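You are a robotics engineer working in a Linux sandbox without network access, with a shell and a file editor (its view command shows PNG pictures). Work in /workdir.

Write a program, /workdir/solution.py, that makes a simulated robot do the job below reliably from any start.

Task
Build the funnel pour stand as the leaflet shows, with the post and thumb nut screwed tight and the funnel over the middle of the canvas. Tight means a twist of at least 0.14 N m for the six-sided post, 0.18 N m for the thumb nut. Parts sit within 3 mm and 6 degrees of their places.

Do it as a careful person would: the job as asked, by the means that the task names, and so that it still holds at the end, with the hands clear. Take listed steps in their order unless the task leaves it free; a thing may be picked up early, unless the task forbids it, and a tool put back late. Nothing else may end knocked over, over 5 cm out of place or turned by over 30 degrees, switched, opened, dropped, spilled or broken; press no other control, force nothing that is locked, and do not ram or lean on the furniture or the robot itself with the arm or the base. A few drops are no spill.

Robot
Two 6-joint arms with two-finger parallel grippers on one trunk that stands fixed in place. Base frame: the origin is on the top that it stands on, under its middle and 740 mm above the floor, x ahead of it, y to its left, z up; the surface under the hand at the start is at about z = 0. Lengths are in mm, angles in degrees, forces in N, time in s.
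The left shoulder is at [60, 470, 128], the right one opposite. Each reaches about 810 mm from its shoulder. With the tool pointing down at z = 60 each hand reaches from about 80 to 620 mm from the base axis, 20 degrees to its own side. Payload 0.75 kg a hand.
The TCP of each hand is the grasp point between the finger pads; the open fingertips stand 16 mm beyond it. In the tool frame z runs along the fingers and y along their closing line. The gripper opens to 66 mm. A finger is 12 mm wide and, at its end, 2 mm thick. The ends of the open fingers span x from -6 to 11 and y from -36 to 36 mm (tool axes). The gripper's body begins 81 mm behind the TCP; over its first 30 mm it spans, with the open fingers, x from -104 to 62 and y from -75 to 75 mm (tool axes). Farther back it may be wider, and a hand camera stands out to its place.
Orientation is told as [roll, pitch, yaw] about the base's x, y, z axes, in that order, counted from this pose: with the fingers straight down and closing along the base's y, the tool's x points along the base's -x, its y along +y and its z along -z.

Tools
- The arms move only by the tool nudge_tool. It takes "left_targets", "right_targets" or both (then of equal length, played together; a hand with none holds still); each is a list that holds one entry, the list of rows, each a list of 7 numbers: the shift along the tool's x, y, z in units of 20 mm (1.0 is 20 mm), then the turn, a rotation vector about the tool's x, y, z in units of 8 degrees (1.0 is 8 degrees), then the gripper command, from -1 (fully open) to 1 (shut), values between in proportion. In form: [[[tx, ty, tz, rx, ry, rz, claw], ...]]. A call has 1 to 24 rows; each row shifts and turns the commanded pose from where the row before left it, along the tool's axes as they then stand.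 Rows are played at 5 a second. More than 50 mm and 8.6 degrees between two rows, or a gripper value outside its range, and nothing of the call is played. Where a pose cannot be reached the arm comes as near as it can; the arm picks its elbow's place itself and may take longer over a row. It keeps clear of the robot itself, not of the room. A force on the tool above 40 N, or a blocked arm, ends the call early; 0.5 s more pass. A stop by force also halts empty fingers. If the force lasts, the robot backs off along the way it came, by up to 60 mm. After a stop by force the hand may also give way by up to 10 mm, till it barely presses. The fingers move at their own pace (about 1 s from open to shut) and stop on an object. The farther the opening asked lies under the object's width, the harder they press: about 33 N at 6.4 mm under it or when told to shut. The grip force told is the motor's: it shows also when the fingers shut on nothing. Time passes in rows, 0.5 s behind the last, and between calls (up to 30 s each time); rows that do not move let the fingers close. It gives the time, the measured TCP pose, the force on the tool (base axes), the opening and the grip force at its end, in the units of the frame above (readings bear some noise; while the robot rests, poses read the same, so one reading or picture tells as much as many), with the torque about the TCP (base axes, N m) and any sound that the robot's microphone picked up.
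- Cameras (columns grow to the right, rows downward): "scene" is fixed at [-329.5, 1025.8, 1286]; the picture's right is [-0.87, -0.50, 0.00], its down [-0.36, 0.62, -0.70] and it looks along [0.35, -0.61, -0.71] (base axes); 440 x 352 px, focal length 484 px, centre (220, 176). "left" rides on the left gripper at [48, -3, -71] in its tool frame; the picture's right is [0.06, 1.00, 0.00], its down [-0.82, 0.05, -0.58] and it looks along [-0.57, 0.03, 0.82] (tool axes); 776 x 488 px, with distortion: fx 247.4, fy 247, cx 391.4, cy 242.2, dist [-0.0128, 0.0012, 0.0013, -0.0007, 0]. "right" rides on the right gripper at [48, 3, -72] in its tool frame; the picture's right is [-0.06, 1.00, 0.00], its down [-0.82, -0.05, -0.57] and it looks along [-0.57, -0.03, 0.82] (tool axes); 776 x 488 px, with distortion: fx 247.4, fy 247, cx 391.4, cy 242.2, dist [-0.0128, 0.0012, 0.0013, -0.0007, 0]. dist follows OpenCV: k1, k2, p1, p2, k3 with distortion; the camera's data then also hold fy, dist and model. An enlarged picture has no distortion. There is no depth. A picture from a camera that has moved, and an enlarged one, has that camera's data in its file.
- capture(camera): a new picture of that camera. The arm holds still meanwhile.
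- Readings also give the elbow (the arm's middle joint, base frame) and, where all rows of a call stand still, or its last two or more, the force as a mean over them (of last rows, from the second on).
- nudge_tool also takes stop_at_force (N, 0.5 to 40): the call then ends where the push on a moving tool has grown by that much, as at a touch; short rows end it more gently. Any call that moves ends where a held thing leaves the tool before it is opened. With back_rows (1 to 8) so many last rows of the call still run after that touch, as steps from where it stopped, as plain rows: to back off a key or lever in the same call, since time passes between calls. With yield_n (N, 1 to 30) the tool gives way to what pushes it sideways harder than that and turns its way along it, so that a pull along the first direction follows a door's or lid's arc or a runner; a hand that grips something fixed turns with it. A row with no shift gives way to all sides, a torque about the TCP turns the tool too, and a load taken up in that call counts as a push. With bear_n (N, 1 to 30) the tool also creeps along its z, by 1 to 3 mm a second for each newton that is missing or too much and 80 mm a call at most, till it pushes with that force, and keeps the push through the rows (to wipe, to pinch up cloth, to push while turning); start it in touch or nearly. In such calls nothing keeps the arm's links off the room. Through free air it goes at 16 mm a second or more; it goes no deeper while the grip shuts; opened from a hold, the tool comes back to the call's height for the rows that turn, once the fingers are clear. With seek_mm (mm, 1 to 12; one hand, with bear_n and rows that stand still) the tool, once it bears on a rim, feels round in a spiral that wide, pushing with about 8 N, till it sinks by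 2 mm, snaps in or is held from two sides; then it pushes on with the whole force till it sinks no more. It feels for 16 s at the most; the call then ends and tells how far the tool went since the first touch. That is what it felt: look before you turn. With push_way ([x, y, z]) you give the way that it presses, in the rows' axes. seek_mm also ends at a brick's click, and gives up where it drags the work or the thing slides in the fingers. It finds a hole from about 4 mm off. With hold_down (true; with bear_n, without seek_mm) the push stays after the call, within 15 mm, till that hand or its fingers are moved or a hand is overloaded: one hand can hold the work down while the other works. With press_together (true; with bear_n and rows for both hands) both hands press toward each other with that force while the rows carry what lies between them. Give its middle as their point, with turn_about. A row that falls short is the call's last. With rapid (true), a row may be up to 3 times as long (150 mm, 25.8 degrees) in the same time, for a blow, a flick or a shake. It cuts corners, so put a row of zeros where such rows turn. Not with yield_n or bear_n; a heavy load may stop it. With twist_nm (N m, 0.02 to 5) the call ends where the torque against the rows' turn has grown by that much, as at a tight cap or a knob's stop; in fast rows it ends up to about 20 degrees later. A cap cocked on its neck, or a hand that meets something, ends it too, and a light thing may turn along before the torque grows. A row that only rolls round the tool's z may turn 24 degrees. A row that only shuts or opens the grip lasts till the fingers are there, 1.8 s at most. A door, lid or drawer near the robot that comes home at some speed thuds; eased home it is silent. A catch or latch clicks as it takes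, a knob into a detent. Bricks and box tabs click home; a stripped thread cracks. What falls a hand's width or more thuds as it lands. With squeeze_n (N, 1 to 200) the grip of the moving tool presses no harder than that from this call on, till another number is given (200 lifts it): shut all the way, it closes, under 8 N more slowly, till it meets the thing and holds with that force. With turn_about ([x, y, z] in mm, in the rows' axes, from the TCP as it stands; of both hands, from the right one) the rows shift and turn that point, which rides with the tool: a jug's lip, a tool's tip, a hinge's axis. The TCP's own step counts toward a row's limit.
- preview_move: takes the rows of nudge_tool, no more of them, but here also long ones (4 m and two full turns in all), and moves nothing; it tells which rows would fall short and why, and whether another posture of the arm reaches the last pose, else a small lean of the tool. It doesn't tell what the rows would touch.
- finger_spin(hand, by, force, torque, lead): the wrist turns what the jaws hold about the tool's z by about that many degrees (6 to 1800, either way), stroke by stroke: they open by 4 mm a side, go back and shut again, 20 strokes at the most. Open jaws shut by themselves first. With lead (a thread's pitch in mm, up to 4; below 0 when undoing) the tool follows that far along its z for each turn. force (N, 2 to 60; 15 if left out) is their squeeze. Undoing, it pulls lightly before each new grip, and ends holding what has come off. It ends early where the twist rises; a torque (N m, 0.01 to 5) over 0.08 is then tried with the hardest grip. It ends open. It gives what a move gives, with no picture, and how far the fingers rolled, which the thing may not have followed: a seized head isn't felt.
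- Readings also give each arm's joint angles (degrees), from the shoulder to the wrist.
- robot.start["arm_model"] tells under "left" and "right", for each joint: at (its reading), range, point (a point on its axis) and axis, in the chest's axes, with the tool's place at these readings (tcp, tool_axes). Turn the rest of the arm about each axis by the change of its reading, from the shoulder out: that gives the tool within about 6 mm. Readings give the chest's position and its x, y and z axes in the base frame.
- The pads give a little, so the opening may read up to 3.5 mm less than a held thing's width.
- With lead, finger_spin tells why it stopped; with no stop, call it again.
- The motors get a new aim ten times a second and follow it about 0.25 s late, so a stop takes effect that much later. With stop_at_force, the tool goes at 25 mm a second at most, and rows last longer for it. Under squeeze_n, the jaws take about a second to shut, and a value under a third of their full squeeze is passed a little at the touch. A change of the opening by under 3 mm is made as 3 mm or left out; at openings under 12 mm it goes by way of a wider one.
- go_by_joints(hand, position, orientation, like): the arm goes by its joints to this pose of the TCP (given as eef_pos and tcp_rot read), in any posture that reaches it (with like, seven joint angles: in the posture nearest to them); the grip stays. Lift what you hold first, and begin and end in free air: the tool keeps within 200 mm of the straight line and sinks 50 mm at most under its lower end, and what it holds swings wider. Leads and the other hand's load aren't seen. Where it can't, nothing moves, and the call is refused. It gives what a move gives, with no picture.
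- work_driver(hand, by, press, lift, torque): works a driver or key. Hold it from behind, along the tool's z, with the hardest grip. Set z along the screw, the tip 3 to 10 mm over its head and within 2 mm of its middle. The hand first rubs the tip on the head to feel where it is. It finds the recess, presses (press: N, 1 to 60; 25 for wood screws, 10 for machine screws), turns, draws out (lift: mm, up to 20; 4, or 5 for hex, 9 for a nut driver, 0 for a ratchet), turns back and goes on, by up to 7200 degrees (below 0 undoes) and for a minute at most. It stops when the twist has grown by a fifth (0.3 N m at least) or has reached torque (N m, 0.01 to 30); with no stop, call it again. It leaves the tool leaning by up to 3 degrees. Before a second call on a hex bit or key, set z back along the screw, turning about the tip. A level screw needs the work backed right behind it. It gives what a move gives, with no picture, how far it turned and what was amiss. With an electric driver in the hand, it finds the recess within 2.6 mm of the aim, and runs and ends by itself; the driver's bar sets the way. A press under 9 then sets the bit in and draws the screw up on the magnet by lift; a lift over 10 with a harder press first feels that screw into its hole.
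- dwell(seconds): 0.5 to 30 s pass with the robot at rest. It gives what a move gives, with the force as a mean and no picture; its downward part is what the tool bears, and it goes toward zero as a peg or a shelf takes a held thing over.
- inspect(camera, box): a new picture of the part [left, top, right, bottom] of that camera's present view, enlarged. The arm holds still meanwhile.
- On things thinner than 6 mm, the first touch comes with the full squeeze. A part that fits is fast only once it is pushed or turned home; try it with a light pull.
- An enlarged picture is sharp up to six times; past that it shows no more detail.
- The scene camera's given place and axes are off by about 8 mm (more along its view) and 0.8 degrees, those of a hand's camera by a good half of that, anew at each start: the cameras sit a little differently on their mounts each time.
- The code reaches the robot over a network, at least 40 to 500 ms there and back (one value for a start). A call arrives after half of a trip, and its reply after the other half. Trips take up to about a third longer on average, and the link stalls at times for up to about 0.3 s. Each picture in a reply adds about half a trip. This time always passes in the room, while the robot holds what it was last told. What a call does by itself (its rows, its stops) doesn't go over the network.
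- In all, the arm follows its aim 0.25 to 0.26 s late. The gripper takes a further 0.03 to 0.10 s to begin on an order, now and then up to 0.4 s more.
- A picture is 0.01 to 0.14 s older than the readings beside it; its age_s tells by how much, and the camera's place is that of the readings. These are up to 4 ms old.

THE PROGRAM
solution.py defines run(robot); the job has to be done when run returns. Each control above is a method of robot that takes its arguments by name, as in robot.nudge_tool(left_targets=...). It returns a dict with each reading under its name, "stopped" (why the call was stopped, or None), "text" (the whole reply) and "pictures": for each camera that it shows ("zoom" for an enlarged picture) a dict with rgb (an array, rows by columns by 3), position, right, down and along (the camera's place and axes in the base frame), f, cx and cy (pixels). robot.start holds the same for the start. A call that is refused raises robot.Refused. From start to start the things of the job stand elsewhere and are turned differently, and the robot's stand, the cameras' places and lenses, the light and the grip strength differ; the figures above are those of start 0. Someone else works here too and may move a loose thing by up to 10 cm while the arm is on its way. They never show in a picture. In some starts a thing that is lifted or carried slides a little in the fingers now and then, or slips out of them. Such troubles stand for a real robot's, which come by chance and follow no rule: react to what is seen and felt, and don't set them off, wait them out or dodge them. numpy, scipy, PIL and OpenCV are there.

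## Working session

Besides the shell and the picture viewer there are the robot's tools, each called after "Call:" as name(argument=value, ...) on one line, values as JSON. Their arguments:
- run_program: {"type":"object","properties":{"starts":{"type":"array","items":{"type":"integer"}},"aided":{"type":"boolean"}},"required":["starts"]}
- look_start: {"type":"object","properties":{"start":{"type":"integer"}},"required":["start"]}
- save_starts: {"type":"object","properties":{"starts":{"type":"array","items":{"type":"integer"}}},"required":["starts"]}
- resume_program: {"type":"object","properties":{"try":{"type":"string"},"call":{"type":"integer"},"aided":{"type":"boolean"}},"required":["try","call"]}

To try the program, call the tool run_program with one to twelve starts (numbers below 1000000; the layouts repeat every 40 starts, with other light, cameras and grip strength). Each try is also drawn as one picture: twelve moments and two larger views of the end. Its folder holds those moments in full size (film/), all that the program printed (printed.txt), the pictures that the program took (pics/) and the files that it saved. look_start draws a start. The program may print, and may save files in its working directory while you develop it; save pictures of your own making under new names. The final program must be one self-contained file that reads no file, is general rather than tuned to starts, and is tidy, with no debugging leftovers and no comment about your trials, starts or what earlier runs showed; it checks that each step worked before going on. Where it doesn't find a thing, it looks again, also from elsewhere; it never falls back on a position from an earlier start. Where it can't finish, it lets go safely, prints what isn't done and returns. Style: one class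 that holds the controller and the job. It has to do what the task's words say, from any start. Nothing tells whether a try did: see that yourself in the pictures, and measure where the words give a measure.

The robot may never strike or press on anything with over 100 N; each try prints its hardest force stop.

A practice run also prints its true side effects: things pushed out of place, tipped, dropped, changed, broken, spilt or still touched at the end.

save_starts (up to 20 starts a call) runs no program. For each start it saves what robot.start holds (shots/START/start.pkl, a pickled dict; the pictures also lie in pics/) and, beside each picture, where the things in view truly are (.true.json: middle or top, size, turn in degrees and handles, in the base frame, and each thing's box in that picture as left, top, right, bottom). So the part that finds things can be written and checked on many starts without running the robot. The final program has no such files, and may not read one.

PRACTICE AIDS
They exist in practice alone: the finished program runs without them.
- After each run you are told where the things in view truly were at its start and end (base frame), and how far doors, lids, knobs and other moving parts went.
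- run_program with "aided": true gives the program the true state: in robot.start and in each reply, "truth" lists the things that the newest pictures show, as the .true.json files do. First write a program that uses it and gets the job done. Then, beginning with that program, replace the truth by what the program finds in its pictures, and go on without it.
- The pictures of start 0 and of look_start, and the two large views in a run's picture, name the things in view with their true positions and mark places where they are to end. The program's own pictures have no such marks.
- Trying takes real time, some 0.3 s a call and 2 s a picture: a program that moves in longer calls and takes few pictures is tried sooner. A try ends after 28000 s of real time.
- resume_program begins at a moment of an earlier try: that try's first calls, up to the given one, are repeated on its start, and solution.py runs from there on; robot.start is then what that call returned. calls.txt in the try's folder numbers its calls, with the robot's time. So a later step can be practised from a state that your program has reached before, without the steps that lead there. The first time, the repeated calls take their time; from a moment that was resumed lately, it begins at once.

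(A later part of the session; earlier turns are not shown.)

```bash
cd /workdir; sed -n 280,408p src/m_control.py
```

```text
            raise Setback(f"the {part.name} can't be made out")
        for other in self.parts:
            if other is not part and not other.built and gone(other, views, self.blockers(other)):
                if not self.detect(other, views, middle_of(other), 130, poses=[other.pose]):
                    self.detect(other, self.look_round(middle_of(other), 280, 2), middle_of(other), 130, poses=[other.pose])

    def track_pan(self, views):
        """Fits the pan to these views; tells whether they bear it out."""
        level = make_thing("pan", shift(self.pan.pose[:3, 3] * [1, 1, 0]) @ turn(Z, heading(self.pan.pose[:3, 0])))
        seen = refit(level, views, self.blockers(self.pan), (2.5, 2.5, 1, 0.15, 0.15, 1), 25)
        if merit(seen) > 1.15:
            self.carry(self.pan, seen.pose)
        return merit(seen) > 1.15

    def track_base(self, part, views):
        """Fits the pan, and what the part is to be put on, to these views."""
        base, found = self.named(part.seat[0]), self.track_pan(views)
        if base is not self.pan:
            spread, reach = ((0.7, 0.7, 0.3, 0.1, 0.1, 1), 0) if base.name == "post" else ((2, 2, 0.3, 0.2, 0.2, 1.5), 7)
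            seen = refit(base, views, self.blockers(base), spread, reach)
            found = seen.score[0] > 0.4 or found and base.name == "post"
            base.pose = seen.pose if seen.score[0] > 0.4 else base.pose
        check(found, f"the {base.name} has moved")

    def study_pan(self):
        """Finds the pan anew, and follows the boards beside it."""
        for count in (1, 2, 3):
            views = self.look_round(middle_of(self.pan), 250 + 30 * count, count, self.pan)
            if not self.track_pan(views):
                pose = find_flat("tray", views, self.blockers(self.pan), self.pan.pose[:2, 3:] + [-120, 120])
                self.carry(self.pan, pose @ turn(Z, 90 * round(heading((inverse(pose) @ self.pan.pose)[:3, 0]) / 90)))
                if not self.track_pan(views):
                    continue
            for board in self.fixtures[:2]:
                seen = refit(board, views, self.blockers(), (2, 2, 0.01, 0.01, 0.01, 1), 15)
                if seen.score[0] > 0.5 and length(twist_of(inverse(board.pose) @ seen.pose)) > 2:
                    self.carry(board, seen.pose)
            return
        raise Setback("the pan isn't to be found")

    def confirm(self, arm, part):
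        """A last look, from just before the grasp, that the part is still there."""
        seen = refit(part, self.look(arm, part)[-1:], self.blockers(part), (2, 2, 0.2, 0.3, 0.3, 2))
        check(seen.score[0] > 0.42, f"the {part.name} has moved")
        part.pose = seen.pose

    def measure_grip(self, arm, views):
        """Finds how the part sits in the fingers."""
        part, blockers = arm.held, self.blockers(arm.held)
        best, most, sway = None, 0.35, min(18, 700 / part.shape.radius)
        spins = (0, 7, -7) if GRIPS.get(part.name, GRIPS["nut"]).period else (0,)
        for slide, tilt, spin in sorted(grid((0, 7, -7), (0, sway, -sway, 2 * sway, -2 * sway), spins).reshape(-1, 3), key=length):
            guess = make_thing(part.name, arm.tool @ shift(slide * Z) @ turn(Y, tilt) @ arm.grip @ turn(Z, spin))
            seek(guess, views, blockers, (2, 0.5, 2, 1.5, sway / 2.5, 3), arm.tool @ shift(9 * Z))
            score = support(guess, views, blockers)[0]
            if score > most:
                best, most = guess, score + 0.03
            if most > 0.7:
                break
        part.pose = check(best, f"the {part.name} can't be made out in the fingers").pose
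        arm.grip = inverse(arm.tool) @ part.pose

    # ------------------------------------------------------------ handling

    def take_hold(self, arm, part, width, squeeze=200):
        self.set_gap(arm, 0, squeeze)
        check(abs(arm.gap - width) < 6, f"the fingers missed the {part.name}")
        arm.held, arm.grip, arm.width, part.built = part, inverse(arm.tool) @ part.pose, arm.gap, False

    def lift(self, arm):
        """Raises the held part straight up, till it is clear of whatever it stood on or in."""
        skin, points = apply(arm.held.pose, arm.held.skin), self.scene().points
        top = points[cKDTree(skin[:, :2]).query(points[:, :2])[0] < 5, 2].max(initial=0)
        self.glide(arm, within_reach(arm, shift(np.clip(top + 10 - skin[:, 2].min(), 22, 100) * Z) @ arm.tool, 0), 6)

    def pick(self, arm, part, grasp):
        grip = GRIPS[part.name]
        self.travel(arm, part.pose @ grasp @ BACK)
        self.set_gap(arm, OPEN)
        self.confirm(arm, part)
        self.set_gap(arm, grip.wide)
        self.settle(arm, part.pose @ grasp @ shift(-25 * Z), 1.2)
        self.glide(arm, part.pose @ grasp, 6)
        self.settle(arm, part.pose @ grasp, 1.5)
        self.take_hold(arm, part, grip.width, grip.squeeze)
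        self.lift(arm)

    def seat_of(self, part):
        """Where the part belongs, given how the things under it stand."""
        base, point, pose = part.seat
        return frame(self.pan.pose[:3, :3], apply(self.named(base).pose, point)) @ pose

    def entry_of(self, part):
        """Where the part comes to rest when it is put on: on its seat, or at the start of its thread."""
        return self.seat_of(part) @ shift((THREADS[part.name].travel if part.name in THREADS else 0) * Z)

    def feel_down(self, arm, goal, level):
        """Sinks in short steps to that level over the goal, the wrist steering the part's foot; tells whether it got there."""
        heights = [np.inf, np.inf, np.inf, (arm.tool - goal)[2, 3]]
        while heights[-1] > level and heights[-4] - heights[-1] > 1.5:
            wrist = apply(arm.tool, -arm.links[2] * Z)
            foot = arm.held.pose[:3, 3] - wrist
            miss = ((goal - arm.tool) @ arm.grip)[:3, 3] * [0.6, 0.6, 0]
            self.glide(arm, shift(wrist - 1.5 * Z) @ swing(foot, foot + miss) @ shift(-wrist) @ arm.tool)
            heights.append((arm.tool - goal)[2, 3])
        return heights[-1] <= level

    def lower(self, arm, goal, mouth):
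        """Lowers what the hand holds through the mouth of its seat and home; tells whether it went."""
        def height():
            return (arm.tool - goal)[2, 3]

        self.settle(arm, shift((mouth + 14) * Z) @ goal, 1.5)
        self.glide(arm, shift((mouth + 8) * Z) @ goal, 3)
        for _ in range(3):
            level = height() if self.feel_down(arm, goal, mouth - 4) else -3
            while level > -3 and height() < level + 5:
                level = min(level, height()) - 12 if height() > 14 else -3
                self.glide(arm, shift(level * Z) @ goal, 3, touching=True)
            if height() < min(4.5, mouth / 2):
                return True
            if arm.held.seat[0] not in ("pan", "post"):
                break
            before = height()
            self.send(arm, np.zeros((3, 6)), bear_n=6, seek_mm=3, push_way=(-arm.tool[2, :3]).tolist())
            miss = (arm.tool - goal)[:3, 3] * [1, 1, 0]
            if height() > before - 1.5 or length(miss) > 5:
                break
            goal = shift(miss) @ goal
```

```bash
cd /workdir; cat src/d_vision.py src/e_find.py
```

```text
# ---------------------------------------------------------------- pictures

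def viewpoint(arm, q, gap, lens=None):
    view = Record(arm=arm, q=q, gap=gap, **vars(lens or arm.lens))
    place_view(view)
    return view


def make_view(picture, arm, reading):
    """A hand camera's picture, with the joint angles and the opening it was taken at."""
    told = camera_pose(picture) @ inverse(arm.told_mount)
    told[:3, 3] = reading[arm.hand + "_eef_pos"]
    view = viewpoint(arm, told_joints(arm, told), reading[arm.hand + "_finger_gap"], camera_lens(picture))
    view.rgb = cv2.GaussianBlur(picture["rgb"], (0, 0), 0.7)
    return view


def place_view(view):
    view.tool = true_tool(view.arm, view.q)
    view.pose = view.tool @ view.arm.mount
    view.eye = view.pose[:3, 3]


def project(view, points):
    points = apply(inverse(view.pose), points)
    x, y = np.moveaxis(np.clip(points[..., :2] / np.maximum(points[..., 2:], 1e-3), -3, 3), -1, 0)
    k1, k2, p1, p2, k3 = view.dist
    r2 = x * x + y * y
    gain = 1 + r2 * (k1 + r2 * (k2 + r2 * k3))
    return np.stack([x * gain + 2 * p1 * x * y + p2 * (r2 + 2 * x * x),
                     y * gain + 2 * p2 * x * y + p1 * (r2 + 2 * y * y)], -1) * view.focus + view.centre


def pixel_slopes(view, points):
    """How each point's pixel moves as the point moves: N x 2 x 3."""
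    return np.stack([project(view, points + 0.01 * axis) - project(view, points) for axis in (X, Y, Z)], -1) / 0.01


def sample(view, pixels):
    """The picture's colours at these pixels."""
    places = np.resize(pixels.astype(np.float32), (pixels.size // 2048 + 1, 1024, 2))
    found = cv2.remap(view.rgb, places, None, cv2.INTER_LINEAR, borderMode=cv2.BORDER_REPLICATE)
    return found.reshape(-1, 3)[:pixels.size // 2].reshape(*pixels.shape[:-1], 3).astype(np.float32)


def finger_things(tool, gap):
    return [Record(shape=shape, pose=tool @ shift(side * gap / 2 * Y)) for side, shape in FINGERS]


def in_sight(view, points, blockers=()):
    """Which points are in the picture and hidden neither by the fingers nor by the blockers."""
    pixels = project(view, points)
    seen = (pixels > 3).all(-1) & (pixels < view.size - 4).all(-1)
    for thing in [*finger_things(view.tool, view.gap), *blockers]:
        into = inverse(thing.pose)
        seen[seen] = ~hides(thing.shape, apply(into, view.eye), apply(into, points[seen]))
    return seen


def log_colour(rgb):
    """Red and blue against green, and brightness, all as logarithms."""
    red, green, blue = np.moveaxis(np.log(rgb + 8), -1, 0)
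    return np.stack([red - green, blue - green, np.maximum(np.maximum(red, green), blue)], -1)


def likeness(view, rgb, colour):
    """How well colours from this view fit a colour class, from 0 to 1."""
    return colour(*np.moveaxis(log_colour(rgb) - view.arm.tint, -1, 0))


def find_tint(views):
    """A camera's colour cast, taken from the wood of the table."""
    spots = grid(steps(80, 500, 10), steps(-450, 450, 10), [0]).reshape(-1, 3)
    seen = np.vstack([log_colour(sample(view, project(view, spots[in_sight(view, spots)]))) for view in views])
    seen = seen[(seen[:, 0] < 0.3) & (seen[:, 1] > -0.5)]
    warmth = seen[:, 0] - seen[:, 1]
    return np.median(seen[abs(warmth - np.percentile(warmth, 80)) < 0.05], axis=0) - WOOD


def outline(view, thing, blockers=(), spacing=3):
    """The thing's edges in a view: their pixels, their outward normals, and how these move with the thing."""
    shape, eye = thing.shape, apply(inverse(thing.pose), view.eye)
    points, across, limb = visible_edges(shape, eye, spacing * length(eye - shape.middle) / view.focus[0])
    points, across = apply(thing.pose, points), across @ thing.pose[:3, :3].T
    seen = in_sight(view, points, [b for b in blockers if b is not thing])
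    points, across, limb = points[seen], across[seen], limb[seen]
    slopes = pixel_slopes(view, points)
    normals = unit(dot(slopes, np.cross(across, points - view.eye)[:, None]))[:, ::-1] * [1, -1]
    normals *= np.sign(dot(normals, dot(slopes, across[:, None])))[:, None]
    pull = np.einsum("ni,nij->nj", normals, slopes)
    return Record(pixels=project(view, points), normals=normals, limb=limb, points=points,
                  wrench=np.c_[pull, np.cross(points, pull)])


def profiles(view, line, offsets):
    """The picture's colours so many pixels outward of each outline point."""
    across = line.pixels[:, None] + offsets[:, None] * line.normals[:, None]
    along = line.normals[:, None, ::-1] * [1, -1]
    return sum(sample(view, across + k * along) for k in (-1, 0, 1)) / 3


def contrast(profile):
    """How fast the colour changes along profiles; a clear edge has 1 or more."""
    return length(profile[:, :-2] - profile[:, 2:]) / (8 + 0.05 * profile[:, 1:-1].mean(-1))


def edge_offsets(view, line, reach, colour=None):
    """How far outward of each outline point the picture's edge lies, and how clear that edge is.

    With a colour, the edge is where that colour ends; without, it is the nearest strong change.
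    """
    if not len(line.pixels):
        return np.zeros(0), np.zeros(0)
    pitch = max(0.5, reach / 10)
    offsets = steps(-reach - 2 * pitch, reach + 2 * pitch, pitch)
    profile = profiles(view, line, offsets)
    if colour:
        profile = likeness(view, profile, colour)
        strength = np.maximum(profile[:, :-2] - profile[:, 2:], 0) * line.limb[:, None] / 0.25
    else:
        strength = contrast(profile)
    before, here, after = strength[:, :-2], strength[:, 1:-1], strength[:, 2:]
    peaks = np.sqrt(here) * (here >= before) * (here > after) * np.exp(-0.6 * (offsets[2:-2] / reach) ** 2)
    best = np.arange(len(peaks)), peaks.argmax(1)
    bow = np.minimum(before[best] - 2 * here[best] + after[best], -1e-9)
    found = offsets[2:-2][best[1]] + np.clip(0.5 * (before[best] - after[best]) / bow, -1, 1) * pitch
    return found, np.clip(here[best], 0, 1) ** 2 * (peaks[best] > 0)


def robust_step(rows, values, weights, scale, drift, spread):
    """One least-squares step that discounts outliers, and its covariance.

    The unknowns have drifted so far from what was expected of them, within that spread.
    """
    step = np.zeros(rows.shape[1])
    for slack in (4, 2, 1, 1):
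        trust = weights / scale ** 2 / (1 + ((values - rows @ step) / (2 * slack * scale)) ** 2) ** 2
        covariance = np.linalg.inv(rows.T @ (rows * trust[:, None]) + np.diag(spread ** -2.0))
        step = covariance @ (rows.T @ (trust * values) - drift / spread ** 2)
    return step, covariance


def error_twists(view):
    """Columns: how each of its arm's 18 errors moves the view's camera."""
    arm = view.arm
    links = link_poses(arm, view.q + arm.offsets)
    joints = [twists(arm.base @ link)[:, axis] for link, axis in zip(links, (5, 4, 4, 5, 4, 5))]
    return np.c_[np.transpose(joints), twists(shift(arm.shoulder)), twists(view.pose)]


def calibrate(arms, marks, views, reaches):
    """Fits the arms' errors, and the places of things that lie flat, to those things' outlines."""
    spread = np.r_[np.tile(ERROR_SPREAD, len(arms)), np.tile([50, 50, 10], len(marks))]
    first = 18 * len(arms)
    for reach in reaches:
        rows, values, weights = [], [], []
        for view in views:
            slot, slopes = 18 * [arm.hand for arm in arms].index(view.arm.hand), error_twists(view)
            for k, mark in enumerate(marks):
                line = outline(view, mark, spacing=6)
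                offsets, clear = edge_offsets(view, line, reach, mark.colour if reach > 2 else None)
                row = np.zeros((len(offsets), len(spread)))
                row[:, slot:slot + 18] = -line.wrench @ slopes
                row[:, first + 3 * k:first + 3 * k + 3] = line.wrench @ twists(mark.pose)[:, [0, 1, 5]]
                rows.append(row), values.append(offsets), weights.append(0.1 * clear)
        drift = np.concatenate([arm.errors for arm in arms] + [np.zeros(3 * len(marks))])
        step, _ = robust_step(np.vstack(rows), np.concatenate(values), np.concatenate(weights), reach / 5, drift, spread)
        for arm, change in zip(arms, step[:first].reshape(-1, 18)):
            set_errors(arm, arm.errors + change)
        for mark, (x, y, yaw) in zip(marks, step[first:].reshape(-1, 3)):
            mark.pose = mark.pose @ shift((x, y, 0)) @ turn(Z, yaw)
        for view in views:
            place_view(view)


# ---------------------------------------------------------------- finding things

FLAT = (30, 30, 0.01, 0.01, 0.01, 8)


def votes_for(colour, points, views, blockers=()):
    """How well each point shows a colour, on average over the views that see it; 0.3 where none does."""
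    flat = points.reshape(-1, 3)
    total, count = np.full(len(flat), 0.15), np.full(len(flat), 0.5)
    for view in views:
        seen = in_sight(view, flat, blockers)
        total[seen] += likeness(view, sample(view, project(view, flat[seen])), colour)
        count += seen
    return (total / count).reshape(points.shape[:-1])


def likely_spots(name, views, blockers, area, level, count):
    """The places in an area (x and y ranges) at that level where the thing's colour stands out at its size."""
    kind = KINDS[name]
    cell, radius = np.clip(kind.shape.radius / 6, 4, 15), kind.shape.radius
    tops = [apply(pose, kind.shape.corners)[:, 2].max() for pose in kind.rests[0]]
    spots = grid(*(steps(low - radius, high + radius, cell) for low, high in area), np.linspace(9, 0.8 * max(tops), 4))
    plan = votes_for(kind.colour, spots + level * Z, views, blockers).max(-1) ** 2
    score = ndimage.gaussian_filter(plan, 0.4 * radius / cell) - 0.7 * ndimage.gaussian_filter(plan, 1.2 * radius / cell)
    spots = spots[:, :, 0] * [1, 1, 0] + level * Z
    inside = (abs(spots[..., :2] - np.mean(area, 1)) <= np.ptp(area, 1) / 2 + cell / 2).all(-1)
    score = np.where(inside, score, 0)
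    peaks = (score == ndimage.maximum_filter(score, 1 + 2 * int(0.6 * radius / cell))) & (score > 0.02)
    return spots[peaks][np.argsort(-score[peaks])[:count]]


def likely_poses(name, views, blockers, spot):
    """For each way that the thing can rest, its best pose near the spot, with a score; the best first."""
    kind = KINDS[name]
    cell, radius = max(2.5, kind.shape.radius / 18), kind.shape.radius
    outer = hull(kind.shape.corners)
    halo = skin_points(outer, 2 * cell)
    halo += 2.5 * cell * unit(halo - outer.middle)
    skin, halo = (p[np.random.default_rng(0).permutation(len(p))[:150]] for p in (kind.skin, halo))
    probes, signs = np.vstack([skin, halo]), np.r_[np.full(len(skin), 1 / len(skin)), np.full(len(halo), -0.6 / len(halo))]
    cells = [np.round((poses[:, None, :3, :3] @ probes[..., None])[..., 0] / cell + poses[:, None, :3, 3] / cell).astype(int)
             for poses in kind.rests]
    wide, slack = max(abs(c[..., :2]).max() for c in cells), int(0.45 * radius / cell) + 2
    side = np.arange(-wide - slack, wide + slack + 1)
    volume = votes_for(kind.colour, spot + cell * grid(side, side, np.arange(max(c[..., 2].max() for c in cells) + 1)),
                       views, blockers)
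    moves = grid(*[np.arange(-slack, slack + 1)] * 2, [0]).reshape(-1, 3)
    strides, found = np.array(volume.strides) // volume.itemsize, []
    for poses, places in zip(kind.rests, cells):
        index = np.maximum(places + [wide + slack, wide + slack, 0], 0) @ strides
        scores = np.array([volume.ravel()[index + move @ strides] @ signs for move in moves])
        move, pose = np.unravel_index(scores.argmax(), scores.shape)
        found.append((scores.max(), shift(spot + cell * moves[move]) @ poses[pose]))
    return sorted(found, key=lambda pair: -pair[0])


def edge_match(thing, view, blockers, reach, colour=None):
    """The thing's outline in a view, how far off the edges lie (mm), how clear they are, and a pixel's size."""
    line = outline(view, thing, blockers)
    pixel = length(view.eye - middle_of(thing)) / view.focus[0]
    offsets, clear = edge_offsets(view, line, max(reach / pixel, 1.5), colour)
    line.wrench *= pixel
    return line, offsets * pixel, clear, pixel


def fit(thing, views, blockers, spread, reach=4, pivot=None):
    """Moves the thing onto its outline in the views: first by colour, then by any edge.

    The spread tells how unsure its place and turn are, about its middle or in the pivot's frame; the reach how far to search.
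    """
    drift, spread = np.zeros(6), np.asarray(spread, float)
    coarse = [(size, thing.colour) for size in (25, 15, 10, 7, 5, 4, 3, 2) if size <= reach]
    for size, colour in coarse + [(size, None) for size in (2, 1.3, 0.8, 0.6) if size < reach + 1.5]:
        centre, rows, values, weights = shift(middle_of(thing)) if pivot is None else pivot, [], [], []
        for view in views:
            line, offsets, clear, pixel = edge_match(thing, view, blockers, size, colour)
            noise = max(size / 4, 0.4 * pixel)
            rows.append(line.wrench @ twists(centre) / noise), values.append(offsets / noise), weights.append(0.15 * clear)
        step, _ = robust_step(np.vstack(rows), np.concatenate(values), np.concatenate(weights), 1, drift, spread)
        thing.pose = centre @ motion(step) @ inverse(centre) @ thing.pose
        drift += step


def seek(thing, views, blockers, spread, pivot=None):
    """Tries thousands of small moves within the spread, and fits the thing from the one that the views bear out best."""
    centre, spread = shift(middle_of(thing)) if pivot is None else pivot, np.asarray(spread, float)
    offsets, rows, marks = steps(-12, 12, 0.25), [], []
    for view in views:
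        pixel = length(view.eye - middle_of(thing)) / view.focus[0]
        line = outline(view, thing, blockers, 2 / pixel)
        profile = profiles(view, line, offsets / pixel)
        strength = contrast(profile)
        peaks = np.minimum(strength, 1) * (strength == ndimage.maximum_filter1d(strength, 5))
        mark = np.minimum(6 * ndimage.gaussian_filter1d(peaks, 2.4), 1)
        colour = likeness(view, profile[:, 1:-1], thing.colour) * line.limb[:, None]
        mark[:, 5:-5] += 0.5 * (colour[:, :-10] - colour[:, 10:])
        rows.append(line.wrench @ twists(centre) * pixel / 0.25), marks.append(mark)
    rows, marks = np.vstack(rows), np.vstack(marks)
    dice, moves = np.random.default_rng(0), np.zeros((1, 6))
    for share in (1, 0.4, 0.15):
        moves = np.vstack([moves, np.resize(moves, (3000, 6)) + share * spread * dice.normal(size=(3000, 6))])
        index = np.clip((moves @ rows.T + marks.shape[1] / 2).astype(int), 0, marks.shape[1] - 1)
        scores = marks[np.arange(len(marks)), index].sum(1) / (len(marks) + 10) - 0.005 * length(moves / spread) ** 2
        moves = moves[np.argsort(-scores)[:30]]
    thing.pose = centre @ motion(moves[0]) @ inverse(centre) @ thing.pose
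    fit(thing, views, blockers, spread, 0, pivot)


def support(thing, views, blockers):
    """What share of the thing's edges the views show, and how well its colour fills just its silhouette."""
    edges, fills = [np.zeros(10)], [np.zeros(10)]
    for view in views:
        line, offsets, clear, pixel = edge_match(thing, view, blockers, 1)
        edges.append(np.sqrt(clear) * np.exp(-(offsets / max(0.6, 0.8 * pixel)) ** 2))
        if thing.colour:
            across = max(1.2 / pixel, 1.5) * line.normals[line.limb]
            inner, outer = (likeness(view, sample(view, line.pixels[line.limb] + way * across), thing.colour) for way in (-1, 1))
            fills.append(inner - outer)
    return np.concatenate(edges).mean(), np.concatenate(fills).mean()


def best_views(views, point, blockers, count=6):
    views = [view for view in views if in_sight(view, point + 12 * STAR, blockers).sum() > 1]
    return sorted(views, key=lambda view: length(view.eye - point) / view.focus[0])[:count]


def merit(thing):
    return 2 * thing.score[0] + thing.score[1]


def refit(thing, views, blockers, spread, reach=0):
    """A copy of the thing, with its support, fitted from its pose and from where its colour leads within the reach."""
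    copies = [make_thing(thing.name, thing.pose) for _ in range(1 + (reach > 0))]
    for copy in copies[1:]:
        fit(copy, views, blockers, FLAT, reach)
    for copy in copies:
        seek(copy, views, blockers, spread)
        copy.score = support(copy, views, blockers)
    return max(copies, key=merit)


def find(name, views, blockers, spots, poses=()):
    """The best match for a thing near the spots or at the poses, its support as thing.score; None if there is none."""
    guesses = sorted((guess for spot in spots for guess in likely_poses(name, views, blockers, spot)), key=lambda g: -g[0])
    guesses = [pose for score, pose in guesses[:8] if score > max(0.15, 0.7 * guesses[0][0])]
    expected = [shift(4 * way) @ pose @ turn(Z, spin) for pose in poses
                for way, spin in ([(0 * X, 0), (X, 20), (-X, -20), (Y, 0), (-Y, 30)] if name == "post" else [(0 * X, 0)])]
    things, radius = [], KINDS[name].shape.radius
    for number, pose in enumerate([*expected, *poses, *guesses]):
        thing = make_thing(name, pose)
        near = best_views(views, middle_of(thing), blockers)
        if near:
            if number < len(expected):
                seek(thing, near, blockers, (2, 2, 2, 70 / radius, 70 / radius, 8 if name == "post" else 150 / radius))
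            fit(thing, near, blockers, (8, 8, 4, 8, 8, 15), 0 if number < len(expected) else max(5, radius / 10))
            thing.score = support(thing, near, blockers)
            things.append(thing)
    return max(things, key=merit, default=None)


def find_flat(name, views, blockers, area):
    """The rough pose of a large thing that lies flat in the area; the area's middle if nothing stands out."""
    spots = likely_spots(name, views, blockers, area, 0, 2)
    guesses = [guess for spot in spots for guess in likely_poses(name, views, blockers, spot)]
    return max(guesses, key=lambda guess: guess[0])[1] if guesses else shift([*np.mean(area, 1), 0])


def tidied(thing):
    """The thing's pose with a slight tilt taken out and, if it is round, with its x axis toward its tilt."""
    axis = thing.pose[:3, 2]
    pose = thing.pose
    if thing.name in ("riser", "sleeve", "nut", "funnel"):
        pose = shift(pose[:3, 3]) @ turn(Z, heading(axis)) @ turn(Y, angle(axis, Z))
    if angle(axis, Z) < 3:
        pose = shift(middle_of(thing)) @ swing(axis, Z) @ shift(-middle_of(thing)) @ pose
    return pose


def gone(thing, views, blockers):
    """Whether the views show that the thing isn't where it was."""
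    core = apply(thing.pose, thing.skin[::1 + len(thing.skin) // 60])
    return thing.name != "post" and votes_for(thing.colour, core, views, blockers).mean() < 0.09


def find_cloths(views):
    """Points that fill the cloths on the table, as far as the views let them be told from empty space."""
    spots = grid(steps(100, 620, 12), steps(-720, 720, 12), steps(6, 102, 12))
    filled = np.logical_and.accumulate(votes_for(COLOURS["cloth"], spots, views) > 0.65, axis=2)
    patches, count = ndimage.label(ndimage.binary_opening(filled[..., 0], np.ones((2, 2))))
    wide = np.isin(patches, np.flatnonzero(np.bincount(patches.ravel()) > 50)) & (patches > 0)
    return spots[filled & wide[..., None]]
```

```bash
cd /workdir; cat src/a_geometry.py src/b_shapes.py src/c_parts.py
```

```text
"""Builds the funnel pour stand with two arms, guided by the hand cameras.

Lengths are in mm, angles in degrees, forces in N. A pose is a 4 x 4 matrix.
"""
from functools import cache
from types import SimpleNamespace as Record

import cv2
import numpy as np
from scipy import ndimage
from scipy.spatial import ConvexHull, cKDTree
from scipy.spatial.transform import Rotation

X, Y, Z = np.eye(3)
STAR = np.r_[np.eye(3), -np.eye(3)]
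RAD = np.pi / 180


# ---------------------------------------------------------------- rigid motions

def length(v):
    return np.linalg.norm(v, axis=-1)


def unit(v):
    v = np.asarray(v, float)
    return v / np.maximum(length(v), 1e-12)[..., None]


def dot(a, b):
    return np.einsum("...i,...i->...", a, b)


def angle(a, b):
    return np.arccos(np.clip(dot(unit(a), unit(b)), -1, 1)) / RAD


def wrap(degrees, period=360):
    return (degrees + period / 2) % period - period / 2


def heading(v):
    return np.arctan2(v[..., 1], v[..., 0]) / RAD


def ramp(value, low, high):
    return np.clip((value - low) / (high - low), 0, 1)


def frame(axes=np.eye(3), origin=(0, 0, 0)):
    axes, origin = np.asarray(axes, float), np.asarray(origin, float)
    pose = np.zeros(np.broadcast_shapes(axes.shape[:-2], origin.shape[:-1]) + (4, 4))
    pose[..., :3, :3], pose[..., :3, 3], pose[..., 3, 3] = axes, origin, 1
    return pose


def shift(by):
    return frame(origin=by)


def turn(axis, degrees):
    """The rotation about an axis through the origin; one for each angle given."""
    cross = np.cross(np.eye(3), unit(axis))
    a = np.asarray(degrees, float)[..., None, None] * RAD
    return frame(np.eye(3) + np.sin(a) * cross + (1 - np.cos(a)) * cross @ cross)


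def turn_about(point, axis, degrees):
    return shift(point) @ turn(axis, degrees) @ shift(-np.asarray(point))


def swing(a, b):
    """The least rotation that takes direction a to direction b."""
    return turn(np.cross(a, b), angle(a, b))


def motion(twist):
    """The pose given by a shift and a rotation vector."""
    return shift(twist[:3]) @ turn(twist[3:], length(twist[3:]))


def twist_of(pose):
    return np.r_[pose[:3, 3], Rotation.from_matrix(pose[:3, :3]).as_rotvec(degrees=True)]


def inverse(pose):
    axes = np.swapaxes(pose[..., :3, :3], -1, -2)
    return frame(axes, -(axes @ pose[..., :3, 3:])[..., 0])


def apply(pose, points):
    return np.asarray(points, float) @ pose[:3, :3].T + pose[:3, 3]


def between(a, b, share):
    """The pose that lies the given share of the way from a to b."""
    return a @ motion(twist_of(inverse(a) @ b) * share)


def twists(pose):
    """Columns: what unit shifts along, and turns about, the pose's axes are in the base frame."""
    axes, origin = pose[:3, :3], pose[:3, 3]
    return np.block([[axes, np.cross(origin, axes.T).T * RAD], [np.zeros((3, 3)), axes * RAD]])


def steps(low, high, size):
    return np.arange(low, high + size / 2, size)


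def grid(*axes):
    return np.stack(np.meshgrid(*axes, indexing="ij"), -1)


# ---------------------------------------------------------------- arms

DOWN = turn(Y, 180)
JOINTS = [0, 1, 3, 4, 5, 6]
ERROR_SPREAD = np.repeat([2.5, 2.5, 5, 0.3, 1.5, 0.5], 3) + 7 * (np.arange(18) == 14)


def read_pose(reply, hand):
    axes = Rotation.from_euler("xyz", reply[hand + "_tcp_rot"], degrees=True).as_matrix()
    return frame(axes, reply[hand + "_eef_pos"]) @ DOWN


def camera_pose(picture):
    axes = np.array([picture["right"], picture["down"], picture["along"]]).T
    return frame(Rotation.from_matrix(axes).as_matrix(), picture["position"])


def camera_lens(picture):
    return Record(size=np.array(picture["rgb"].shape[1::-1]), centre=np.array([picture["cx"], picture["cy"]]),
                  focus=np.array([picture["f"], picture.get("fy", picture["f"])]), dist=picture.get("dist", np.zeros(5)))


def make_arm(start, hand):
    """An arm's measures, its errors (none known yet) and its state."""
    model, picture = start["arm_model"][hand], start["pictures"][hand]
    _, shoulder, elbow, _, wrist, _ = np.array(model["point"])[JOINTS]
    tcp, upper = np.array(model["tcp"]), elbow - shoulder
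    sense = np.array([1, 1, 1, 1, 1, 1] if model["axis"][0][2] > 0 else [-1, 1, 1, -1, 1, -1])
    arm = Record(
        hand=hand, side=np.sign(shoulder[1]), shoulder=shoulder + start["chest position"],
        links=length(np.array([upper, wrist - elbow, tcp - wrist])),
        crank=np.arctan2(length(upper[:2]), upper[2]) / RAD - model["at"][1],
        limits=np.sort(np.array(model["range"])[JOINTS] * sense[:, None]),
        told_mount=inverse(read_pose(start, hand)) @ camera_pose(picture), lens=camera_lens(picture),
        tint=np.zeros(3), play=np.zeros(6), claw=-1.0, parked=False, held=None, grip=np.eye(4), width=0)
    set_errors(arm, np.zeros(18))
    return arm


def set_errors(arm, errors):
    """Six joint offsets, the twist of the arm's foot and the twist of its camera on the mount."""
    arm.errors, arm.offsets = errors, errors[:6]
    arm.base = shift(arm.shoulder) @ motion(errors[6:12]) @ shift(-arm.shoulder)
    arm.mount = arm.told_mount @ motion(errors[12:])


def link_poses(arm, q):
    """The frames of the six joints and of the tool, for the angles q."""
    q = np.moveaxis(np.asarray(q, float), -1, 0)
    waist = shift(arm.shoulder) @ turn(Z, q[0])
    upper = waist @ turn(Y, q[1] + arm.crank)
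    fore = upper @ shift(arm.links[0] * Z) @ turn(Y, q[2] - arm.crank)
    roll = fore @ shift(arm.links[1] * Z) @ turn(Z, q[3])
    wrist = roll @ turn(Y, q[4])
    flange = wrist @ turn(Z, q[5])
    return waist, upper, fore, roll, wrist, flange, flange @ shift(arm.links[2] * Z)


def told_tool(arm, q):
    return link_poses(arm, q)[-1]


def told_joints(arm, pose):
    """The joint angles at which the tool reads the given pose or poses."""
    upper, fore, hand = arm.links
    wrist = pose[..., :3, 3] - hand * pose[..., :3, 2] - arm.shoulder
    span = length(wrist)
    bend = np.arccos(np.clip((span ** 2 - upper ** 2 - fore ** 2) / (2 * upper * fore), -1, 1))
    lean = (np.arctan2(length(wrist[..., :2]), wrist[..., 2])
            - np.arctan2(fore * np.sin(bend), upper + fore * np.cos(bend)))
    rest = turn(Y, -(lean + bend) / RAD) @ turn(Z, -heading(wrist)) @ pose
    return np.stack([heading(wrist), lean / RAD - arm.crank, bend / RAD + arm.crank, heading(rest[..., :3, 2]),
                     angle(rest[..., :3, 2], Z), heading(rest[..., 2, :3] * [-1, 1, 1])], -1)


def true_tool(arm, q):
    return arm.base @ told_tool(arm, q + arm.offsets)


def joints_for(arm, pose):
    """The joint readings at which the tool truly stands at the given pose or poses."""
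    return told_joints(arm, inverse(arm.base) @ pose) - arm.offsets


def joint_slack(arm, q):
    """How far each joint's aim leads it for the arm's weight, and at most for its friction."""
    load = length(link_poses(arm, q)[3][..., :2, 3] - arm.shoulder[:2])[..., None] / 480
    return (load * [0, -1.1, 0, 0, 0, 0] + [0, 0, -0.45, 0, 0, 0],
            load * [0, 0.75, 0, 0, 0, 0] + [0.12, 0, 0.26, 0.1, 0.18, 0.15])


def leeway(arm, q):
    """Degrees left before a joint's limit, the stretched elbow or the straight wrist."""
    bend = np.minimum(q[..., 2], q[..., 2] + arm.offsets[2]) - arm.crank
    ends = np.minimum(q - arm.limits[:, 0], arm.limits[:, 1] - q).min(-1)
    return np.minimum(ends, np.minimum(bend - 15, q[..., 4] - 10))


def tool_pose(point, yaw=0, lean=0, toward=0):
    """The tool turned by yaw from its home, then leant so that its tips point toward a heading."""
    return shift(point) @ turn(turn(Z, toward)[:3, 1], -lean) @ turn(Z, yaw) @ DOWN


# ---------------------------------------------------------------- shapes

def solid(corners, faces):
    """A closed triangle mesh with its creases, ready for outlines and lines of sight."""
    corners, faces = np.asarray(corners, float), np.asarray(faces)
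    a, b, c = corners[faces.T]
    normals = np.cross(b - a, c - a)
    real = length(normals) > 1e-9
    faces, normals = faces[real], unit(normals[real])
    sharing = {}
    for number, face in enumerate(faces):
        for k in range(3):
            sharing.setdefault(tuple(sorted((face[k], face[k - 1]))), []).append(number)
    ends, sides = (np.array(x) for x in zip(*sharing.items()))
    fold = angle(*normals[sides.T])
    middle = (corners.min(0) + corners.max(0)) / 2
    return Record(corners=corners, faces=faces, normals=normals, a=a[real], ab=(b - a)[real], ac=(c - a)[real],
                  ends=corners[ends[fold > 0.3]], sides=sides[fold > 0.3], sharp=fold[fold > 0.3] > 35,
                  middle=middle, radius=length(corners - middle).max())


def lathe(profile, sides=36, phase=0):
    """The solid swept about z by a profile of (radius, height), listed from the bottom outward and up."""
    around = turn(Z, phase + np.arange(sides) * 360 / sides)[:, :3, 0]
    corners, rings = [], []
    for radius, height in profile:
        rings.append(len(corners) + np.arange(sides) * (radius > 0))
        corners += list(radius * around + height * Z) if radius else [height * Z]
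    faces = []
    for low, high in zip(rings, rings[1:] + rings[:int(profile[0][0] > 0)]):
        faces += list(zip(low, np.roll(low, -1), np.roll(high, -1))) + list(zip(low, np.roll(high, -1), high))
    return solid(corners, faces)


def rod(radius, low, high, sides=36, phase=0):
    return lathe([(0, low), (radius, low), (radius, high), (0, high)], sides, phase)


def tube(inner, outer, low, high):
    return lathe([(inner, low), (outer, low), (outer, high), (inner, high)])


def hull(points):
    points = np.asarray(points, float)
    skin = ConvexHull(points)
    a, b, c = points[skin.simplices.T]
    outward = dot(np.cross(b - a, c - a), skin.equations[:, :3]) > 0
    return solid(points, np.where(outward[:, None], skin.simplices, skin.simplices[:, ::-1]))


def block(x, y, z):
    return hull(grid(x, y, z).reshape(-1, 3))


def moved(shape, pose):
    return solid(apply(pose, shape.corners), shape.faces)


def joined(*shapes):
    firsts = np.cumsum([0] + [len(s.corners) for s in shapes])
    return solid(np.vstack([s.corners for s in shapes]), np.vstack([s.faces + n for s, n in zip(shapes, firsts)]))


def hides(shape, eye, points):
    """Which points lie behind the shape, seen from the eye; all in the shape's frame."""
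    rays, hidden, to_middle = points - eye, np.zeros(len(points), bool), shape.middle - eye
    spans = length(rays)
    along = np.clip(rays @ to_middle / spans, 0, spans)
    near = np.flatnonzero(along * (along - 2 * rays @ to_middle / spans) + to_middle @ to_middle < shape.radius ** 2)
    if len(near):
        front = dot(shape.normals, eye - shape.a) > 0
        origin, ab, ac = eye - shape.a[front], shape.ab[front], shape.ac[front]
        planes = np.array([np.cross(ac, ab).T, np.cross(ac, origin).T, np.cross(origin, ab).T], np.float32)
        height = -dot(origin, planes[0].T).astype(np.float32)
        for some in np.array_split(near, 1 + len(near) // 1000):
            scale, u, v = rays[some].astype(np.float32) @ planes
            hidden[some] = ((np.minimum(u, v) > -1e-5 * scale) & (u + v < (1 + 1e-5) * scale)
                            & (height < scale * (1 - 0.3 / spans[some, None]).astype(np.float32))).any(1)
    return hidden


def visible_edges(shape, eye, spacing):
    """Points on the edges in sight, the way across each edge, and whether it is on the silhouette."""
    front = (dot(shape.normals, eye - shape.a) > 0)[shape.sides]
    limb = front[:, 0] != front[:, 1]
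    used = np.flatnonzero(limb | front[:, 0] & shape.sharp)
    first, last = shape.ends[used, 0], shape.ends[used, 1]
    run = np.r_[0, np.cumsum(length(last - first))]
    at = np.arange(spacing / 2, run[-1], spacing)
    edge = np.searchsorted(run, at) - 1
    along = unit(last - first)[edge]
    points = first[edge] + along * (at - run[edge])[:, None]
    across = unit(np.cross(along, points - eye))
    across *= np.where(dot(across, shape.normals[shape.sides[used[edge]]].sum(1)) < 0, -1, 1)[:, None]
    limb = limb[used[edge]]
    seen = ~hides(shape, eye, points + 0.05 * across * limb[:, None])
    points, across, limb = points[seen], across[seen], limb[seen]
    return points, across, limb & ~hides(shape, eye, eye + 9 * (points + 0.7 * across - eye))


def skin_points(shape, spacing=4):
    """Points that cover the shape's surface about that far apart."""
    points = []
    for a, ab, ac in zip(shape.a, shape.ab, shape.ac):
        u, v = grid(*(np.linspace(0, 1, 2 + int(length(side) / spacing * 1.5)) for side in (ab, ac))).reshape(-1, 2).T
        points.append((a + u[:, None] * ab + v[:, None] * ac)[u + v < 1.001])
    points = np.vstack(points)
    return points[np.unique(np.round(points / spacing), axis=0, return_index=True)[1]]


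# ---------------------------------------------------------------- the things of the job
# A colour class maps red, blue and light (see log_colour) to a fit from 0 to 1.

WOOD = np.array([0.09, -0.19, 5.25])
COLOURS = {
    "slate": lambda red, blue, light: ramp(blue - red, -0.2, 0.15),
    "grey": lambda red, blue, light: ramp(blue - red, -0.22, -0.08) * ramp(blue - red, 0.17, 0.1) * ramp(light, 4.2, 4.5),
    "white": lambda red, blue, light: ramp(blue - red, -0.22, -0.08) * ramp(blue - red, 0.19, 0.07) * ramp(light, 4.3, 4.8),
    "steel": lambda red, blue, light: ramp(blue - red, -0.28, -0.12) * ramp(blue - red, 0.6, 0.4),
    "black": lambda red, blue, light: ramp(light, 4.55, 4.15) * ramp(abs(blue - red), 0.5, 0.3),
    "blue": lambda red, blue, light: ramp(blue - red, 0.35, 0.75),
    "yellow": lambda red, blue, light: ramp(red - blue * 2.5, 0.9, 1.7) * ramp(red + blue * 0.6, 0.05, -0.1),
    "red": lambda red, blue, light: ramp(red, 0.3, 0.65),
    "cloth": lambda red, blue, light: np.maximum(ramp(red, 0.25, 0.4), ramp(blue, -0.35, -0.5)),
}
FINGER = hull([(x, y, z) for z, xs, ys in ((16.5, (-3, 8), (0, 2.5)), (-44, (-27, 29), (3, 26)), (-81, (-22, 27), (5, 26)))
               for x in xs for y in ys])
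FINGERS = [(side, hull(FINGER.corners * [1, side, 1])) for side in (1, -1)]
OPEN = 66
FLOOR = 8
PINS = np.array([(-60, 11, FLOOR), (60, 11, FLOOR), (-60, -61, FLOOR), (60, -61, FLOOR)], float)
STUD = np.array([0, 80, FLOOR], float)
MIDDLE = PINS.mean(0)
TRAY = lathe([(0, 0), (155.6, 0), (155.6, 16), (151.3, 16), (151.3, FLOOR), (0, FLOOR)], 4, 45)
PEGS = joined(*(moved(lathe([(0, 0), (4, 0), (4, 10.3), (2.3, 12), (0, 12)], 16), shift(pin)) for pin in PINS),
              moved(lathe([(0, 0), (3.7, 0), (3.7, 13.2), (3, 14), (0, 14)], 16), shift(STUD)))


def make_kind(shape, colour=None, tilts=(0,), period=360, spins=(0,), levels=(1, 6)):
    """A kind of thing: its shape and colour, and the tilts, turns and heights at which it may rest."""
    skin = skin_points(shape, np.clip(shape.radius / 40, 3, 7))
    rests = [[turn(Z, yaw) @ turn(Y, tilt) @ turn(Z, spin) for yaw in yaws for spin in spins] for tilt in tilts
             for yaws in (np.arange(0, 360, 10).reshape(4, -1) if tilt % 180 else [np.arange(0, period, 10)])]
    rests = [np.array([shift((level - apply(pose, shape.corners)[:, 2].min()) * Z - apply(pose, skin.mean(0)) * [1, 1, 0])
                       @ pose for pose in poses for level in levels]) for poses in rests]
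    return Record(shape=shape, colour=COLOURS.get(colour), skin=skin, rests=rests)


KINDS = {
    "board": make_kind(block((-125, 125), (-110, 110), (0, 6)), "slate", period=10, levels=[0]),
    "tray": make_kind(TRAY, "grey", period=90, levels=[0]),
    "pegs": make_kind(PEGS),
    "pan": make_kind(joined(TRAY, PEGS), "grey"),
    "leaflet": make_kind(hull([(x, y, z) for x, z in ((-93, 0), (93, 0), (0, 265)) for y in (-210, 210)]), "white"),
    "cover": make_kind(block((-110, 110), (-110, 110), (0, 35))),
    "holder": make_kind(tube(20.3, 29, 0, 56)),
    "block": make_kind(block((-50, 50), (-20, 20), (0, 35))),
    "peg": make_kind(rod(4, 0, 14, 12)),
    "riser": make_kind(lathe([(0, 14), (4.3, 14), (4.3, 0), (14, 0), (14, 4.5), (12.35, 4.5), (11.55, 30), (0, 30)]),
                       "white", (0, 21, 94, 180), 10),
    "canvas": make_kind(block((-75, 75), (-50, 50), (0, 16)), "white", period=180, levels=(4, 41)),
    "post": make_kind(joined(rod(12, 0, 68, 6), lathe([(0, 68), (5, 68), (5, 137), (3.7, 137), (3.7, 151), (0, 151)], 20)),
                      "steel", (0, 90), 60, levels=[6]),
    "sleeve": make_kind(tube(5.3, 10, 0, 50), "black", (0, 72, 90), 10),
    "ring arm": make_kind(joined(tube(5.3, 12, 0, 20), moved(tube(20, 28, 0, 8), shift(105 * X)),
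                                 block((10, 79), (-7, 7), (0, 8)), block((10, 71), (-4, 4), (8, 17))), "blue", (0, 180)),
    "nut": make_kind(joined(tube(4.2, 15, 5, 15), tube(4.2, 8.5, 0, 5)), "yellow", (0, 35, 90, 180), 10),
    "funnel": make_kind(lathe([(4, 0), (6, 0), (6, 18), (19.2, 40.5), (19.2, 50), (28, 50), (28, 74), (25, 74), (25, 53),
                               (17, 53), (17, 41), (4, 18)]), "red", (0, 68, 180), 10, levels=(1, 6, 12)),
    "divider": make_kind(joined(block((-23.4, 23.4), (-1.5, 1.5), (0, 21)), block((-1.5, 1.5), (-23.4, 23.4), (0, 21)),
                                lathe([(0, 21), (4, 21), (4, 29), (7, 29), (7, 43), (0, 43)], 24)),
                         "yellow", (0, 16, 40, 115), 90, (0, 45)),
}


def make_thing(name, pose, seat=None):
    return Record(name=name, pose=pose, seat=seat, built=False, **vars(KINDS[name]))


def middle_of(thing):
    return apply(thing.pose, thing.shape.middle)


def make_grip(width, squeeze, heights, depths, mouth, rests, period=0, spins=steps(0, 345, 15)):
    """How a part is taken: across that width, at one of the heights on its axis, so far toward the fingertips.

    It has to be lowered by mouth onto its seat, can be put aside at the tilts in rests,
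    and looks the same after a turn by period (0 if its turn doesn't matter).
    """
    height, depth, spin, tilt = grid(heights, depths, spins, steps(-120, 120, 7.5)).reshape(-1, 4).T
    grasps = shift(height[:, None] * Z) @ turn(Z, spin) @ turn(Y, tilt) @ DOWN @ shift(-depth[:, None] * Z)
    costs = abs(height - heights[0]) / 10 + abs(depth - depths[0]) / 4 + (tilt / 40) ** 2
    return Record(width=width, wide=min(width + 12, OPEN), squeeze=squeeze, grasps=grasps, costs=costs, mouth=mouth,
                  rests=rests, period=period, plain=shift(heights[0] * Z) @ DOWN @ shift(-depths[0] * Z))


GRIPS = {
    "riser": make_grip(24.5, 200, [17], [7, 10, 12], 12, (0, 94)),
    "post": make_grip(21, 200, [62], [13], 9, (0, 90), spins=steps(0, 300, 60)),
    "sleeve": make_grip(20, 20, [32, 22], [4, 9, 12], 83, (0, 90)),
    "ring arm": make_grip(24, 200, [12], [9], 33, (0,), 360),
    "nut": make_grip(28.5, 200, [10], [9, 12], 5, (0, 90)),
    "funnel": make_grip(55.5, 20, [62], [6, 10], 25, (68,)),
    "divider": make_grip(14, 200, [36], [8], 21, (0,), 90),
}
THREADS = {"post": Record(travel=5.3, pitch=1.25, flats=60, stroke=240, twist=0.35),
           "nut": Record(travel=8, pitch=1.25, flats=45, stroke=225, twist=0.3)}
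```

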